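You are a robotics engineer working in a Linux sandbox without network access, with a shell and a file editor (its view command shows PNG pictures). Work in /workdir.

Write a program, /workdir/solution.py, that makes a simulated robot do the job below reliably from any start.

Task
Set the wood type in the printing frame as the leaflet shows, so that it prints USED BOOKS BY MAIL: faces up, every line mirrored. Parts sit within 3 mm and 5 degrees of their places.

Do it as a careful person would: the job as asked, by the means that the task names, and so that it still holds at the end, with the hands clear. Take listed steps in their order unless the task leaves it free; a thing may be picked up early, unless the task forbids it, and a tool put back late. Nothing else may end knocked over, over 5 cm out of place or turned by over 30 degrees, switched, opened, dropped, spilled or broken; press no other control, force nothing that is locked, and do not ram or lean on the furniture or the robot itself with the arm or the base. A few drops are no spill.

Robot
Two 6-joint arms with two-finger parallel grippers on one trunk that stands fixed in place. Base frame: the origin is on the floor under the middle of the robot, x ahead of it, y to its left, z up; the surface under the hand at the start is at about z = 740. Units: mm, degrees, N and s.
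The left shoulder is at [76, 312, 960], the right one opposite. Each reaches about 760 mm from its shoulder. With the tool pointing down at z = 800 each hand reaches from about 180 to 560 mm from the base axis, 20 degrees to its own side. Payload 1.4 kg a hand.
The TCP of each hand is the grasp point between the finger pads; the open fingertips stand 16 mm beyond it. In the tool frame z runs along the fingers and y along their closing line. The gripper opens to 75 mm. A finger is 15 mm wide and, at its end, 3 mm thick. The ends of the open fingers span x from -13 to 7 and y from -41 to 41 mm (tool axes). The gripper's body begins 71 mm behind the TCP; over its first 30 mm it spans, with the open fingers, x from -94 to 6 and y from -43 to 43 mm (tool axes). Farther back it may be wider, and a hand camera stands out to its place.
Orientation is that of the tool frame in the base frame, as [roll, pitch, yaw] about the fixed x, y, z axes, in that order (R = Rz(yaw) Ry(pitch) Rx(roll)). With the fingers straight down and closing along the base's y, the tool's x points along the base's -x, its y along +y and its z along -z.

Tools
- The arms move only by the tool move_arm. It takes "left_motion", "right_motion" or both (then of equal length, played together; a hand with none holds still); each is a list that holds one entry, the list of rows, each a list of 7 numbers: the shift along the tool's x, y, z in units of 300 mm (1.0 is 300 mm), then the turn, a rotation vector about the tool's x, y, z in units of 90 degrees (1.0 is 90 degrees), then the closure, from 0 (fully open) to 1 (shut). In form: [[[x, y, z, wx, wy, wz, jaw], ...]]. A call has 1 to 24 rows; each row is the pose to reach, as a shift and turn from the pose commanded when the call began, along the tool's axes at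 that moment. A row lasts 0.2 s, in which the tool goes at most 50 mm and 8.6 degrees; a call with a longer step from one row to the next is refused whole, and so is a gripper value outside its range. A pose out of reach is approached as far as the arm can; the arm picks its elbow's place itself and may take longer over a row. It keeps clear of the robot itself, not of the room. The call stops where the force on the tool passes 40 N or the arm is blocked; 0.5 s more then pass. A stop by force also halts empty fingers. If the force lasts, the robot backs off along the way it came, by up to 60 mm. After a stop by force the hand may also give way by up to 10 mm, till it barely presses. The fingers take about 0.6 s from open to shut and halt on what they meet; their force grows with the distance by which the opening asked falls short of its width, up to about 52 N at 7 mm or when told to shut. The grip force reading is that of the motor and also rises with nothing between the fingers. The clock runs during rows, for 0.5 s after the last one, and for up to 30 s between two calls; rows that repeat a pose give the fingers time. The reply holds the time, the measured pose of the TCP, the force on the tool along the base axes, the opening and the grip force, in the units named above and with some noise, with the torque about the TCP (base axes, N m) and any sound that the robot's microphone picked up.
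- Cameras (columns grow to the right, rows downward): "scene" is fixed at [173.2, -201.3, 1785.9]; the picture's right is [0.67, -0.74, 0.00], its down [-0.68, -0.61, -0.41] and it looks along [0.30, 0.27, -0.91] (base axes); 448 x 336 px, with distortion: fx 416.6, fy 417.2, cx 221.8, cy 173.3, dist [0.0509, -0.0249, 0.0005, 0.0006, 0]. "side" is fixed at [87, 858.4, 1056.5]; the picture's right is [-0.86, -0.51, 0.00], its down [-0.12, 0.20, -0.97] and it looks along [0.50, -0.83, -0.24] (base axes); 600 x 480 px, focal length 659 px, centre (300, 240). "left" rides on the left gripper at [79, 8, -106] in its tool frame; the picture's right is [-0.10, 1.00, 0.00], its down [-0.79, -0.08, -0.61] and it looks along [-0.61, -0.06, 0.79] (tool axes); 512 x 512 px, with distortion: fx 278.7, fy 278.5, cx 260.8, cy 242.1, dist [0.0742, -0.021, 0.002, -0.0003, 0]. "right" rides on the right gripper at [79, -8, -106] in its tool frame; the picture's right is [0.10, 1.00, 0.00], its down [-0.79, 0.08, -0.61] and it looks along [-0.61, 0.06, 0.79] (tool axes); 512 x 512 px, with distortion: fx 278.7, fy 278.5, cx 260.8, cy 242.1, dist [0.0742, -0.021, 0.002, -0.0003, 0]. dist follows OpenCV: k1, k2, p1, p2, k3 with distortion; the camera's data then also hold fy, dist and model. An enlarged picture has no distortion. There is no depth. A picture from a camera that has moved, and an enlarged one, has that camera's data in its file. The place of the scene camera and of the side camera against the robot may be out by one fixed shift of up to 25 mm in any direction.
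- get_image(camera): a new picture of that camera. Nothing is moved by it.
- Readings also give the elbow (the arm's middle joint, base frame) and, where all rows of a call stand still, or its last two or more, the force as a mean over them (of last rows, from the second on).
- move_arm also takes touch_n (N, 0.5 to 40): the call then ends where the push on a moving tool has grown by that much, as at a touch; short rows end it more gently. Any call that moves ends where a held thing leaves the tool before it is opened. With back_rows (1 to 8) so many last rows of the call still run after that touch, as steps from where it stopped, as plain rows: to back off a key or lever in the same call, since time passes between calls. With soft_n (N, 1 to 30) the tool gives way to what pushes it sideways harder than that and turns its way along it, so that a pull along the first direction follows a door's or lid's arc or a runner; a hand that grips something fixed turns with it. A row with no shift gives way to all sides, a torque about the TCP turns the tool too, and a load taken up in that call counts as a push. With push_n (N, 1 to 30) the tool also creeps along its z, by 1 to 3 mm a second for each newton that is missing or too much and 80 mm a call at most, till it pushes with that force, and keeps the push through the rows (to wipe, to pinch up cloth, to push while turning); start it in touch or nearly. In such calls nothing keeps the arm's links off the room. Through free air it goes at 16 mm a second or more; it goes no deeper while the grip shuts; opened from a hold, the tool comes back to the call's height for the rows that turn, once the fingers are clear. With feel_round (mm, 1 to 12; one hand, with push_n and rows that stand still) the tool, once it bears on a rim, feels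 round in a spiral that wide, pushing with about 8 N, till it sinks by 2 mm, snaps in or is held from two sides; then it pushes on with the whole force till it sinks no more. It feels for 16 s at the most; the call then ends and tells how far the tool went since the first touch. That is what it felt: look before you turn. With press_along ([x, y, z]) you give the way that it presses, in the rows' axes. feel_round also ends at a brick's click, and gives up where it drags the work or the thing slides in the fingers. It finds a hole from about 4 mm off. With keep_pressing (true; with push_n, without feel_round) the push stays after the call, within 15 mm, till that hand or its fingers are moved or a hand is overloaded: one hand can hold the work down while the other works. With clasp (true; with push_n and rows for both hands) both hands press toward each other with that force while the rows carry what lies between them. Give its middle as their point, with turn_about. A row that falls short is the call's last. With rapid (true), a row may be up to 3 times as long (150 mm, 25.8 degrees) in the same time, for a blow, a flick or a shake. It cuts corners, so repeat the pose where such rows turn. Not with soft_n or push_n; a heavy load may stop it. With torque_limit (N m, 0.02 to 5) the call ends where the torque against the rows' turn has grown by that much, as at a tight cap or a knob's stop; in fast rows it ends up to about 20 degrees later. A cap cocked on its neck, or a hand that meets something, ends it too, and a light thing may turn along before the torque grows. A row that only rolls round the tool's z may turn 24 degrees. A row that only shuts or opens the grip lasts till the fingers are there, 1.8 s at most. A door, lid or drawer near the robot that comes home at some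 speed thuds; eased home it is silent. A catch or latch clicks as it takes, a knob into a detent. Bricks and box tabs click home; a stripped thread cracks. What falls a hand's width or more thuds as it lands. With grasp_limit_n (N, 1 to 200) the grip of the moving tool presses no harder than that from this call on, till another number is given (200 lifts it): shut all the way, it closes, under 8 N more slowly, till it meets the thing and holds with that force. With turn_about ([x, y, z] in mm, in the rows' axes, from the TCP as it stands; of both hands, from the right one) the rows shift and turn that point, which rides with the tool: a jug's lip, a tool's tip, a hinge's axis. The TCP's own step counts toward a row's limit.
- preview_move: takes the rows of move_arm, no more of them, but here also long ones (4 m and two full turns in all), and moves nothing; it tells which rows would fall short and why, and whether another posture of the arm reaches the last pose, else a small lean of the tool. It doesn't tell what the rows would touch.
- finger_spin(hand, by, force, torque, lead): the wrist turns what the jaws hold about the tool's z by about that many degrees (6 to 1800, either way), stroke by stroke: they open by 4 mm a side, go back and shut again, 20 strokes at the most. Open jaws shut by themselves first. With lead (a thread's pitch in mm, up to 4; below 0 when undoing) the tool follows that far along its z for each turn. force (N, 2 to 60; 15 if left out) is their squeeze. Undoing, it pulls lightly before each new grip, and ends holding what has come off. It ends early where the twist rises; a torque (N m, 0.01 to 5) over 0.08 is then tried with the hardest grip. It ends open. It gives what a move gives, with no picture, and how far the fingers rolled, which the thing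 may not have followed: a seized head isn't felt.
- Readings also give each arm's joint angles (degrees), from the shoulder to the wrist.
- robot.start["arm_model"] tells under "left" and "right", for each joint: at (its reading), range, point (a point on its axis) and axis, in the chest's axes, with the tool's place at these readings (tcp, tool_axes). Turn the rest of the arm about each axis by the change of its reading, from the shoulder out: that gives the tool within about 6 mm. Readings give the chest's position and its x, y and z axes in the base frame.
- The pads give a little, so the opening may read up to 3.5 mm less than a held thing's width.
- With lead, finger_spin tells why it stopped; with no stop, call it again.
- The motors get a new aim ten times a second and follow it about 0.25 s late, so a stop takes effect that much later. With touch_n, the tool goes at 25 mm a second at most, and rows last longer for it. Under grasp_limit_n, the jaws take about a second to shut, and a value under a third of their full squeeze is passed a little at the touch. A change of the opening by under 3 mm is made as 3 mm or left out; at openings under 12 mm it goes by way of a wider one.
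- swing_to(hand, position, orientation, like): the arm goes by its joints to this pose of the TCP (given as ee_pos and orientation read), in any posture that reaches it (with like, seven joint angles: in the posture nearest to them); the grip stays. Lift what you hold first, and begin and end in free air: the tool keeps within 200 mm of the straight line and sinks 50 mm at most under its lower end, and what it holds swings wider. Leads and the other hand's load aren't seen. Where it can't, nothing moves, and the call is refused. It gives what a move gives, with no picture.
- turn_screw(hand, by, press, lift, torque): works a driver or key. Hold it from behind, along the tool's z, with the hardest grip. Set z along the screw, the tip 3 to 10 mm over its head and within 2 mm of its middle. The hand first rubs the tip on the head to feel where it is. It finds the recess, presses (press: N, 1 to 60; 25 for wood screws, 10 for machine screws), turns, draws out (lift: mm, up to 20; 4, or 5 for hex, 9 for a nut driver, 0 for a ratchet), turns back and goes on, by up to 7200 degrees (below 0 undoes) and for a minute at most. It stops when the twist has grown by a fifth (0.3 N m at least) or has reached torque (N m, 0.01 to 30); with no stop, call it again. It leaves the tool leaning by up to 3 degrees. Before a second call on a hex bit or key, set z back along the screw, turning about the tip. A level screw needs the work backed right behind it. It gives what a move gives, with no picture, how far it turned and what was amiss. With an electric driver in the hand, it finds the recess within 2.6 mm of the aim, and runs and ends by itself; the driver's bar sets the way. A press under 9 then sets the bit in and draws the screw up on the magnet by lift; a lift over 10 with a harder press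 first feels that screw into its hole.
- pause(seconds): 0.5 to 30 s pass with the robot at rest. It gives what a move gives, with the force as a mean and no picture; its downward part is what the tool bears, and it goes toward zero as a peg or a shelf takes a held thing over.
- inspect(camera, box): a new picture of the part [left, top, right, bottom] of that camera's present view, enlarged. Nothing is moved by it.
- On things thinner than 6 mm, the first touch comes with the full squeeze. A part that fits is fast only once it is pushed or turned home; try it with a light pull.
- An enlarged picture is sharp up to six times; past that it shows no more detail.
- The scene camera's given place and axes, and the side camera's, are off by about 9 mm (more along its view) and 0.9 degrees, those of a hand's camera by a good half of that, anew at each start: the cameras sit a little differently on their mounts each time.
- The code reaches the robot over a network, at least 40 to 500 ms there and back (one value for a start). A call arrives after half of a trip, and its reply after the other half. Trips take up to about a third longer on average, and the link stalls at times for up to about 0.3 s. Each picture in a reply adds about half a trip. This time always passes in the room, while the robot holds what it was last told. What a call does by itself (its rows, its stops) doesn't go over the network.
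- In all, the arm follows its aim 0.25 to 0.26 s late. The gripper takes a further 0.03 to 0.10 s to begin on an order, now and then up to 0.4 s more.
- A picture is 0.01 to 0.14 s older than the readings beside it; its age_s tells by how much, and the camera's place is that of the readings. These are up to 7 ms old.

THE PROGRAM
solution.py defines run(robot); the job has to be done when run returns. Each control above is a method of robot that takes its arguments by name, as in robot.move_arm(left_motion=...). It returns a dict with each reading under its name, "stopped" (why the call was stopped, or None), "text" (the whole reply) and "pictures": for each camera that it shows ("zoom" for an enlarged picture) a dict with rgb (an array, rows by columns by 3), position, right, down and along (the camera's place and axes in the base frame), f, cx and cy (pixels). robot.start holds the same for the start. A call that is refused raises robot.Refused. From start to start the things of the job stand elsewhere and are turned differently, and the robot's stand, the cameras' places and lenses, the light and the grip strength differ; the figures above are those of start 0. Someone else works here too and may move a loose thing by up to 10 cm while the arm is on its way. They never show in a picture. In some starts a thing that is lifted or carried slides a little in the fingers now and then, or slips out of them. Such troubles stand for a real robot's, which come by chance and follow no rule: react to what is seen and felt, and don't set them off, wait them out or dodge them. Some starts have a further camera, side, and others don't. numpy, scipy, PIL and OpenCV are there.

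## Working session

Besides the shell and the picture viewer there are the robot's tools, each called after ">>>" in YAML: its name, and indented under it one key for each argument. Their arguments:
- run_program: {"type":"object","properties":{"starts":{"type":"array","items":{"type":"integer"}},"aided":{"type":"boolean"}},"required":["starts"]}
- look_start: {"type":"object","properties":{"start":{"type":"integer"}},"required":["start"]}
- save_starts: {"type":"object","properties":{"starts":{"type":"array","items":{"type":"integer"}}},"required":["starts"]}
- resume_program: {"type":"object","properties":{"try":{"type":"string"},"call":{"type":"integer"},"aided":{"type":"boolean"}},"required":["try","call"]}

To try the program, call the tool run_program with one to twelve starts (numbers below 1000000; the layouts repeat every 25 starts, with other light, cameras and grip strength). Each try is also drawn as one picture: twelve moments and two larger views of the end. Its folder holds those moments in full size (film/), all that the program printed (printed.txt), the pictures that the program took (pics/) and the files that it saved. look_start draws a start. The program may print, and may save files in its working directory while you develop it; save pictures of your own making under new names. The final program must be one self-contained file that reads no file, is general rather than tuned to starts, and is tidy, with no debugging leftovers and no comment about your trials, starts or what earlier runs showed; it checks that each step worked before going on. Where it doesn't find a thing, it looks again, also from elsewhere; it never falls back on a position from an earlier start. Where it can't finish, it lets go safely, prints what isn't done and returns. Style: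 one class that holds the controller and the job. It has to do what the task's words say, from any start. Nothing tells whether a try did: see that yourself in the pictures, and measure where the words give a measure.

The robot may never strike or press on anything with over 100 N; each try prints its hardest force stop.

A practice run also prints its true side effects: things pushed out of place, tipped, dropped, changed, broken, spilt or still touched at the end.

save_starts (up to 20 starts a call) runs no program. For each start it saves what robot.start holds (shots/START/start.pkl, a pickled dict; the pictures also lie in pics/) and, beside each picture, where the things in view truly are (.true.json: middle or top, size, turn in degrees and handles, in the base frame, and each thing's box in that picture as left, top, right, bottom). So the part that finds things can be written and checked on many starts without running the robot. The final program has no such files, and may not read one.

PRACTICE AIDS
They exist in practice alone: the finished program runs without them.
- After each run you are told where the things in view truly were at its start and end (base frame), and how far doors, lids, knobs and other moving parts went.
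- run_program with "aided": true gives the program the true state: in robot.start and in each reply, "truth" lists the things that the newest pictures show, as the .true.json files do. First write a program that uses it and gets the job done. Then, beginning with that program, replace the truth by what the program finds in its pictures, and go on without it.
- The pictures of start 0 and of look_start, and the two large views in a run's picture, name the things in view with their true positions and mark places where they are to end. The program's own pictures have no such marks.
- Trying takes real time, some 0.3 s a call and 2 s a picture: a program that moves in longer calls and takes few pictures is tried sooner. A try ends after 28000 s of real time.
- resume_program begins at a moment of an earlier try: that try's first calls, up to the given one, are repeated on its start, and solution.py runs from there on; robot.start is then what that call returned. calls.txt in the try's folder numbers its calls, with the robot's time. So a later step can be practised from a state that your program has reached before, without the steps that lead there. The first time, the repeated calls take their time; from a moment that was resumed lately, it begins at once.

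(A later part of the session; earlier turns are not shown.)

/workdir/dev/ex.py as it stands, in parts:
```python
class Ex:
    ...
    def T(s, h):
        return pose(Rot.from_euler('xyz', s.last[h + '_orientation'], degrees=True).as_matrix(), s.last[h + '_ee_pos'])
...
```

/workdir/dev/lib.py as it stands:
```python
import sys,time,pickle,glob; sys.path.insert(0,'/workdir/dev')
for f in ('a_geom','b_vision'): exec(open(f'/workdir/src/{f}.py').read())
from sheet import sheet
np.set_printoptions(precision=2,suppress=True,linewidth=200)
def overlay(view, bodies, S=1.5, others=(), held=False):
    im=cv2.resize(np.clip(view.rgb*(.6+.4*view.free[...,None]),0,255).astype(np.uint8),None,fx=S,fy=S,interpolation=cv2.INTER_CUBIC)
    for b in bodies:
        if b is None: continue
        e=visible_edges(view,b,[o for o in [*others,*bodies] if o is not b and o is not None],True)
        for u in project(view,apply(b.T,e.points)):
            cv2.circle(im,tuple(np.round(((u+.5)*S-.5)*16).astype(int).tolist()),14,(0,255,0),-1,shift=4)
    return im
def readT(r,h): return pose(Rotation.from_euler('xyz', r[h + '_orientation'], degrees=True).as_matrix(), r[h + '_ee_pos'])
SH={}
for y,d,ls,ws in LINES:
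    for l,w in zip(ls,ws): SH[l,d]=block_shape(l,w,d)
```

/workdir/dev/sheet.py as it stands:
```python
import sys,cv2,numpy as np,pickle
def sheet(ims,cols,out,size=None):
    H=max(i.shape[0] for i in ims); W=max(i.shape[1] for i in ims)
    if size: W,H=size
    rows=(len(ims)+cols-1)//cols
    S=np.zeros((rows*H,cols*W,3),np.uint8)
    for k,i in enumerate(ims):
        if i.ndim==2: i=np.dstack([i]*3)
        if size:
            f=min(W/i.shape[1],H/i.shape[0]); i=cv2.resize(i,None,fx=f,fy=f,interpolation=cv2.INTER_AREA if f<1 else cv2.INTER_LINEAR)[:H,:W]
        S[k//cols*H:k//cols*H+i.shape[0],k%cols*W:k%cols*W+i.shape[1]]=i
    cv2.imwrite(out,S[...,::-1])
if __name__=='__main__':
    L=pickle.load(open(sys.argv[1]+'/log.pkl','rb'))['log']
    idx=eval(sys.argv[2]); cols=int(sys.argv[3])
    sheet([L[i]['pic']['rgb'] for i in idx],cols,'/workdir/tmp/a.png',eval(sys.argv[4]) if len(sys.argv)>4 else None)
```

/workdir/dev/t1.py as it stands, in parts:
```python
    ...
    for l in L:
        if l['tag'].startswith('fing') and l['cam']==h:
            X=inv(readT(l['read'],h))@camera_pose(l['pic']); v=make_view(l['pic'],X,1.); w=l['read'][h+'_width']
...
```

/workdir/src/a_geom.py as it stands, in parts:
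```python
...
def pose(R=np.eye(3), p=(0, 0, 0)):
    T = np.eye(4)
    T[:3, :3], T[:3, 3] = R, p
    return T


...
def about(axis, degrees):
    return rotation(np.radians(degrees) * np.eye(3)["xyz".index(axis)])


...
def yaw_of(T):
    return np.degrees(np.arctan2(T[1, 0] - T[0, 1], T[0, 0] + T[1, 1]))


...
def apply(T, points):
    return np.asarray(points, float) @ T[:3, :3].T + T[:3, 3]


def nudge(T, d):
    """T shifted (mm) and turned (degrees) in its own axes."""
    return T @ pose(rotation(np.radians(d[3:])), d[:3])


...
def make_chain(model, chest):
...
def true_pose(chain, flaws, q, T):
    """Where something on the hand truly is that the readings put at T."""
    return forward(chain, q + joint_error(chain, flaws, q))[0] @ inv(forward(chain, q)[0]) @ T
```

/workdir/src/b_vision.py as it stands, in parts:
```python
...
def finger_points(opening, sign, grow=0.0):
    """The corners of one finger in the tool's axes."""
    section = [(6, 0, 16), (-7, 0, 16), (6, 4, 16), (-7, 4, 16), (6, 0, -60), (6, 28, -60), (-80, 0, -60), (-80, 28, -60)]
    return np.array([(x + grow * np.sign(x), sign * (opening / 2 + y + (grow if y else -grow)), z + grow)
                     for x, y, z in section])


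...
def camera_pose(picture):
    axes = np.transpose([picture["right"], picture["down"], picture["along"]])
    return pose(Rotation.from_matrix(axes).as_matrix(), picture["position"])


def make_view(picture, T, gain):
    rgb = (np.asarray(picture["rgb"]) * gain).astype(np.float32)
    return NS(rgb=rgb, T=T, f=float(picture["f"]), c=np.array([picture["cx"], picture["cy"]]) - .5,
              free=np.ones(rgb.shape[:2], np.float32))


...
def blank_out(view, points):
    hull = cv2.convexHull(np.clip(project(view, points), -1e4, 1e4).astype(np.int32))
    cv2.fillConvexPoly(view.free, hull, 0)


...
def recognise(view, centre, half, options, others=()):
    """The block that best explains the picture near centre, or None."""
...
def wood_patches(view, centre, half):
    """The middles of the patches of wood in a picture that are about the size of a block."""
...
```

```bash
cd /workdir; sed -i "s/if l\['tag'\].startswith('fing') and l\['cam'\]==h:/if l['tag'].startswith('fing') and l['cam']==h and '75' not in l['tag']:/" dev/t1.py; python3 dev/t1.py | grep -v "^\["
cat > dev/t2.py <<'EOF'
exec(open('/workdir/dev/lib.py').read())
S=pickle.load(open('/workdir/shots/0/start.pkl','rb'))
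CH={h:make_chain(S['arm_model'][h],pose(np.array(S['chest axes']).T,S['chest position'])) for h in ('left','right')}
FL={'left':np.r_[1.8,-.4,.2,0,4.4,-1.8,0,0,0],'right':np.zeros(9)}; MT={'left':[-5.7,4.2,5.5,0,0,0],'right':[2.4,2.3,-8,0,0,0]}
L=pickle.load(open('/workdir/runs/007_start0/log.pkl','rb'))['log']
OPT=[(s,about('z',a)) for s in SH.values() for a in range(0,180 if s.letter in SYMMETRIC else 360,9)]
ims=[]
for l in L:
    if not l['tag'].startswith('tray'): continue
    h=l['cam']; q=np.radians(l['read'][h+'_joint angles'])[JOINTS]
    C=true_pose(CH[h],FL[h],q,camera_pose(l['pic'])); tcp=true_pose(CH[h],FL[h],q,readT(l['read'],h))
    v=make_view(l['pic'],nudge(C,MT[h]),1.)
    for sg in (-1,1): blank_out(v,apply(tcp,finger_points(75,sg,2)))
    blank_out(v,apply(tcp,list(product((10,-94),(-90,90),(-66,-80)))))
    t=time.time(); B=[]
    for c in wood_patches(v,np.array([520,300 if h=='left' else -260,744.]),190):
        b=recognise(v,c,15,OPT); B.append(b)
    print(l['tag'],l['box'],round(time.time()-t,1),[(b.shape.name,*b.T[:3,3].round().astype(int).tolist(),round(yaw_of(b.T)),round(float(b.score),2)) if b else None for b in B])
    ims.append(overlay(v,B,1.2))
    if len(ims)>=40: break
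sheet(ims[::3][:6],3,'/workdir/tmp/a.png')
EOF
python3 dev/t2.py
```

```text
left [-5.47  2.48 11.14 -0.11 -0.55 -0.26  0.  ] 0.6680375374389548
left [-5.6   3.06  6.97 -0.12 -0.56 -0.26  0.7 ] 0.3111223526727182
right [ 2.06  1.75 -3.45 -0.    0.15 -0.43  0.  ] 0.5590557972515435
right [ 2.04  2.26 -7.65 -0.01  0.18 -0.43  0.64] 0.2808513482280594
tray 475 248 [60, 0, 460, 400] 1.4 [('large O', 552, 252, 748, 85, 0.92), ('I', 627, 252, 740, -3, 0.88), ('S', 473, 252, 749, -91, 0.95), ('large O', 552, 252, 748, 85, 0.94), ('B', 473, 324, 748, -87, 0.89), None, ('large B', 475, 399, 744, 93, 1.0), ('I', 554, 392, 748, 92, 0.96), None]
tray 475 248 [60, 0, 460, 400] 1.1 [('large O', 552, 249, 747, 85, 0.98), ('M', 631, 250, 745, -94, 0.9), ('S', 472, 250, 749, -91, 0.88), ('large O', 552, 249, 747, 85, 0.98), ('U', 552, 321, 747, -92, 0.92), ('I', 473, 316, 748, 92, 1.0), None]
tray 475 320 [60, 0, 460, 400] 1.2 [None, ('S', 475, 250, 749, -91, 0.97), ('B', 475, 323, 749, -88, 0.95), ('U', 556, 323, 749, -92, 0.87), ('large B', 476, 394, 751, -87, 0.91), ('E', 556, 394, 750, -88, 0.88), ('E', 556, 394, 750, -88, 0.89)]
tray 475 392 [60, 0, 460, 400] 1.7 [None, None, None, ('star', 633, 323, 748, 91, 0.95), ('U', 555, 323, 747, -91, 0.86), ('D', 475, 322, 747, -87, 0.93), ('large B', 475, 394, 749, -87, 0.87), ('L', 631, 390, 744, 90, 0.96), ('E', 555, 394, 748, -88, 0.91), None, None]
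tray 475 392 [60, 0, 460, 400] 1.2 [('E', 475, 252, 744, -90, 0.91), ('U', 555, 322, 746, -91, 0.95), ('B', 475, 323, 747, -88, 0.83), ('large B', 476, 396, 749, -87, 0.98), None, ('E', 556, 395, 748, -88, 0.93), ('large B', 446, 495, 744, 90, 0.76), None]
tray 555 248 [60, 0, 460, 400] 1.5 [('large O', 555, 250, 749, 85, 0.88), ('M', 635, 251, 748, -93, 0.83), ('S', 476, 251, 746, -90, 0.81), ('large O', 555, 250, 749, 85, 0.88), ('star', 635, 322, 748, 91, 0.99), None, ('U', 555, 322, 748, -91, 0.92), ('I', 624, 398, 741, -1, 0.8), ('I', 557, 391, 747, 93, 0.87)]
tray 555 248 [60, 0, 460, 400] 1.1 [('large O', 556, 250, 751, 85, 0.96), ('M', 635, 250, 750, -93, 0.89), ('S', 477, 250, 750, -91, 0.91), ('large O', 556, 250, 751, 85, 0.96), ('U', 556, 321, 751, -91, 0.93), None, ('B', 476, 322, 750, -87, 0.93)]
tray 555 248 [60, 0, 460, 400] 1.5 [('large O', 553, 248, 748, 85, 0.96), ('M', 632, 248, 747, -94, 0.93), ('S', 474, 249, 749, -91, 0.93), ('large O', 553, 248, 748, 85, 0.96), ('U', 553, 320, 748, -92, 0.99), ('L', 627, 319, 744, 1, 0.87), ('I', 472, 316, 744, 91, 1.0), ('A', 624, 396, 744, -180, 0.67), ('E', 554, 392, 747, -88, 0.98)]
tray 555 320 [60, 0, 460, 400] 1.6 [('large O', 555, 251, 749, 85, 0.95), ('M', 635, 250, 747, -93, 0.77), ('large O', 555, 251, 749, 85, 0.95), ('star', 635, 322, 748, 91, 0.98), ('U', 556, 322, 748, -91, 0.97), ('B', 476, 322, 748, -88, 0.89), ('large B', 476, 395, 747, -87, 0.94), ('large S', 635, 394, 749, -89, 0.88), ('E', 556, 394, 749, -88, 0.95)]
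tray 555 320 [60, 0, 460, 400] 1.3 [('large O', 555, 252, 749, 85, 0.94), ('large O', 555, 252, 749, 85, 0.94), ('star', 634, 323, 750, 91, 0.97), ('B', 475, 324, 748, -87, 0.87), ('U', 555, 323, 750, -91, 0.99), ('large B', 475, 395, 750, -87, 0.92), ('large S', 635, 395, 750, -89, 0.81), ('E', 555, 395, 750, -88, 0.99)]
tray 555 392 [60, 0, 460, 400] 1.2 [('I', 638, 260, 744, 87, 1.0), ('star', 634, 322, 748, 91, 0.99), ('U', 556, 322, 747, -91, 0.88), ('large B', 477, 395, 747, -87, 0.96), ('large S', 635, 394, 748, -89, 0.86), ('E', 556, 395, 746, -87, 0.87), None]
tray 555 392 [60, 0, 460, 400] 1.3 [('large B', 556, 253, 747, -95, 0.94), ('U', 556, 322, 748, -91, 0.89), None, ('large B', 476, 395, 749, -87, 0.92), ('large S', 636, 394, 750, -89, 0.92), ('E', 556, 395, 749, -88, 0.98), None, None]
tray 555 392 [60, 0, 460, 400] 1.2 [('star', 635, 321, 747, 91, 0.96), ('B', 476, 322, 748, -87, 0.82), ('U', 555, 321, 748, -91, 0.8), ('large B', 476, 393, 748, -87, 0.94), ('large S', 635, 393, 748, -89, 0.95), ('E', 556, 393, 748, -88, 0.99), None]
tray 635 248 [60, 0, 460, 400] 1.0 [('large O', 555, 250, 749, 85, 0.97), ('M', 635, 250, 749, -93, 0.84), ('large O', 555, 250, 749, 85, 0.97), ('U', 555, 322, 749, -91, 0.91), ('star', 634, 321, 750, 91, 0.99), ('large S', 634, 393, 750, -89, 0.85)]
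tray 635 248 [60, 0, 460, 400] 1.1 [('large O', 555, 251, 748, 85, 0.94), ('M', 636, 250, 747, -93, 0.87), ('large O', 555, 251, 748, 85, 0.94), ('star', 635, 322, 749, 91, 0.97), None, None]
tray 635 320 [60, 0, 460, 400] 1.5 [('M', 635, 249, 747, -93, 0.79), ('large O', 556, 248, 746, 85, 0.89), None, ('U', 556, 321, 746, -91, 0.98), ('star', 634, 320, 749, 91, 0.95), ('large S', 634, 392, 749, -89, 0.83), None, None, ('large B', 640, 396, 744, 92, 0.6)]
tray 635 320 [60, 0, 460, 400] 1.2 [('B', 636, 255, 747, 87, 0.83), ('large B', 556, 252, 747, -95, 0.69), ('star', 636, 323, 748, 91, 0.93), ('I', 556, 330, 749, 89, 0.82), None, ('large S', 636, 394, 749, -89, 0.79), ('large S', 636, 394, 749, -89, 0.79)]
tray 635 320 [60, 0, 460, 400] 0.9 [('M', 635, 248, 749, -93, 0.86), ('U', 556, 320, 749, -91, 0.85), ('star', 635, 320, 750, 91, 0.98), ('large S', 635, 392, 750, -89, 0.9), ('I', 556, 389, 749, 92, 0.95)]
tray 635 392 [60, 0, 460, 400] 0.9 [('M', 635, 250, 747, -93, 0.82), ('star', 635, 322, 749, 91, 0.91), ('U', 556, 322, 748, -91, 0.92), ('large S', 635, 393, 749, -89, 0.82), ('L', 558, 393, 744, -88, 0.86)]
tray 635 392 [60, 0, 460, 400] 1.0 [('large B', 556, 253, 746, -93, 0.75), ('blank', 643, 274, 745, 26, 0.63), ('star', 635, 323, 747, 91, 0.94), ('I', 556, 331, 748, 89, 0.76), ('large S', 636, 395, 747, -89, 0.89), ('E', 556, 395, 748, -88, 0.89)]
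tray 635 392 [60, 0, 460, 400] 0.7 [('star', 635, 323, 750, 91, 0.98), ('large S', 635, 395, 749, -89, 0.86), ('E', 556, 395, 749, -88, 0.94), None]
tray 475 -332 [60, 0, 460, 400] 1.5 [None, None, ('large K', 474, -332, 745, -85, 0.78), ('A', 553, -331, 745, -92, 0.96), ('I', 632, -330, 744, 89, 0.94), ('blank', 525, -275, 745, 13, 1.0), ('D', 472, -260, 744, -88, 0.98), ('L', 631, -259, 744, -94, 0.99), None, ('Y', 471, -189, 745, -91, 0.95)]
tray 475 -332 [60, 0, 460, 400] 1.5 [None, None, None, ('large K', 472, -331, 744, -86, 0.95), ('A', 551, -330, 743, -92, 1.0), ('A', 551, -330, 743, -92, 1.0), ('I', 629, -329, 744, 90, 0.85), ('blank', 524, -274, 743, 13, 0.98), ('D', 471, -260, 743, -88, 0.97), None]
tray 475 -332 [60, 0, 460, 400] 1.4 [None, None, None, ('large K', 475, -334, 748, -85, 0.88), ('A', 555, -332, 747, -92, 0.98), ('A', 555, -332, 747, -92, 0.98), ('blank', 527, -276, 747, 13, 1.0), ('D', 474, -262, 747, -88, 0.99), None]
tray 475 -260 [60, 0, 460, 400] 1.4 [None, ('large K', 474, -333, 744, -85, 0.96), ('I', 634, -331, 744, 89, 0.83), ('I', 554, -324, 745, 88, 0.71), ('blank', 525, -275, 747, 14, 1.0), ('D', 473, -261, 745, -88, 0.97), ('L', 630, -259, 746, -94, 0.88), ('Y', 472, -190, 745, -91, 0.94), ('L', 539, -188, 745, -4, 0.79)]
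tray 475 -260 [60, 0, 460, 400] 1.4 [('large K', 473, -331, 744, -85, 0.92), ('I', 540, -326, 746, 178, 0.72), ('blank', 525, -274, 744, 13, 1.0), ('D', 472, -259, 743, -88, 0.98), ('B', 630, -260, 743, 87, 0.65), ('large O', 551, -187, 741, 86, 0.89), ('Y', 471, -189, 743, -91, 0.93), ('large O', 551, -187, 741, 86, 0.89)]
tray 475 -260 [60, 0, 460, 400] 1.1 [('A', 556, -333, 746, -92, 0.85), ('large K', 476, -334, 748, -85, 0.92), ('blank', 528, -276, 748, 13, 0.98), ('D', 476, -262, 748, -88, 1.0), ('L', 542, -188, 743, -4, 0.97), None, ('Y', 475, -191, 747, -91, 0.99)]
tray 475 -188 [60, 0, 460, 400] 1.3 [('large K', 475, -331, 746, -85, 0.82), ('D', 475, -260, 745, -88, 0.98), None, ('B', 634, -257, 744, -98, 0.74), ('Y', 473, -188, 747, -91, 0.86), ('large O', 553, -187, 744, 86, 0.99), ('L', 631, -191, 745, 91, 0.94), ('large O', 553, -187, 744, 86, 0.99)]
tray 475 -188 [60, 0, 460, 400] 1.5 [('I', 479, -320, 744, 95, 0.85), ('blank', 526, -273, 744, 14, 1.0), ('D', 473, -259, 745, -88, 0.9), ('Y', 473, -187, 745, -91, 0.98), ('I', 533, -186, 745, 176, 0.7), ('large O', 552, -186, 742, 87, 0.98), ('star', 630, -185, 742, 92, 0.96), ('large O', 552, -186, 742, 87, 0.98)]
tray 475 -188 [60, 0, 460, 400] 0.9 [('blank', 530, -276, 745, 14, 0.88), ('D', 476, -261, 748, -88, 0.89), ('large O', 555, -189, 747, 86, 0.99), ('Y', 476, -190, 748, -91, 0.92), ('large O', 555, -189, 747, 86, 0.99)]
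tray 555 -332 [60, 0, 460, 400] 1.7 [None, ('large K', 475, -333, 745, -86, 0.95), ('A', 555, -333, 745, -92, 0.96), ('I', 634, -332, 745, 89, 0.93), ('blank', 527, -276, 745, 13, 0.98), ('D', 475, -262, 745, -88, 0.94), ('L', 634, -260, 744, -94, 0.97), ('M', 547, -191, 745, -94, 0.83), None, ('B', 480, -185, 744, 179, 0.89)]
tray 555 -332 [60, 0, 460, 400] 1.3 [None, None, ('large K', 473, -333, 744, -86, 0.87), ('A', 553, -332, 744, -92, 0.98), ('I', 632, -331, 743, 89, 0.96), ('blank', 526, -276, 743, 13, 1.0), ('D', 473, -261, 743, 92, 0.88), ('L', 632, -260, 740, -94, 0.98)]
tray 555 -332 [60, 0, 460, 400] 1.1 [None, None, ('large K', 476, -335, 749, -86, 0.92), ('A', 555, -334, 748, -92, 0.96), ('I', 634, -333, 749, 89, 0.96), ('blank', 528, -277, 748, 13, 1.0), ('large B', 554, -192, 746, 86, 0.92)]
tray 555 -260 [60, 0, 460, 400] 1.8 [('A', 556, -331, 746, -92, 0.9), ('A', 556, -331, 746, -92, 0.92), ('Y', 482, -328, 746, 95, 0.69), None, ('blank', 528, -275, 746, 13, 0.96), ('D', 476, -260, 745, -88, 0.94), ('L', 635, -259, 745, -94, 0.87), ('large O', 554, -188, 744, 86, 0.98), ('Y', 475, -189, 745, -91, 0.95), ('blank', 633, -196, 745, 92, 0.78), ('large O', 554, -188, 744, 86, 0.98)]
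tray 555 -260 [60, 0, 460, 400] 1.5 [('A', 554, -331, 744, -92, 0.95), None, ('blank', 527, -274, 745, 13, 1.0), ('D', 474, -260, 744, -88, 0.98), ('L', 632, -258, 744, -94, 0.99), ('large O', 552, -188, 742, 86, 0.96), ('star', 632, -187, 741, 92, 0.99), ('Y', 473, -189, 743, -91, 0.92), ('large O', 552, -188, 742, 86, 0.96)]
tray 555 -260 [60, 0, 460, 400] 1.5 [('large K', 475, -336, 744, -84, 0.82), ('I', 635, -333, 746, 88, 0.96), ('A', 556, -334, 747, -92, 0.93), ('blank', 528, -277, 747, 13, 0.75), ('D', 475, -263, 746, -88, 0.97), ('L', 635, -261, 745, -94, 0.86), ('large O', 554, -191, 746, 86, 1.0), None, ('large O', 554, -191, 746, 86, 1.0)]
tray 555 -188 [60, 0, 460, 400] 1.4 [('I', 638, -331, 745, 89, 0.93), ('L', 557, -328, 746, -92, 0.92), ('blank', 529, -275, 747, 13, 0.93), ('D', 477, -261, 744, -88, 1.0), ('A', 633, -252, 744, 176, 0.78), ('large O', 555, -188, 745, 86, 0.98), ('star', 634, -187, 746, 92, 0.94), ('Y', 476, -189, 745, -91, 0.85), ('large O', 555, -188, 745, 86, 0.98)]
tray 555 -188 [60, 0, 460, 400] 1.0 [('I', 555, -322, 744, 88, 0.98), None, ('B', 474, -258, 744, -88, 0.77), ('large O', 553, -186, 742, 86, 0.99), ('star', 632, -185, 741, 92, 0.94), ('Y', 473, -188, 743, -91, 0.9), ('large O', 553, -186, 742, 86, 0.99)]
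tray 555 -188 [60, 0, 460, 400] 0.9 [('D', 477, -262, 746, -88, 0.91), ('L', 636, -260, 745, -94, 0.8), ('large O', 556, -190, 746, 86, 0.98), ('Y', 476, -190, 746, -91, 0.94), ('star', 635, -189, 746, 92, 1.0), ('large O', 556, -190, 746, 86, 0.98)]
tray 635 -332 [60, 0, 460, 400] 0.6 [('A', 556, -333, 745, -92, 0.87), ('I', 636, -332, 743, 88, 0.92), ('L', 635, -261, 744, -94, 0.92), ('blank', 633, -198, 744, 92, 0.93)]
```

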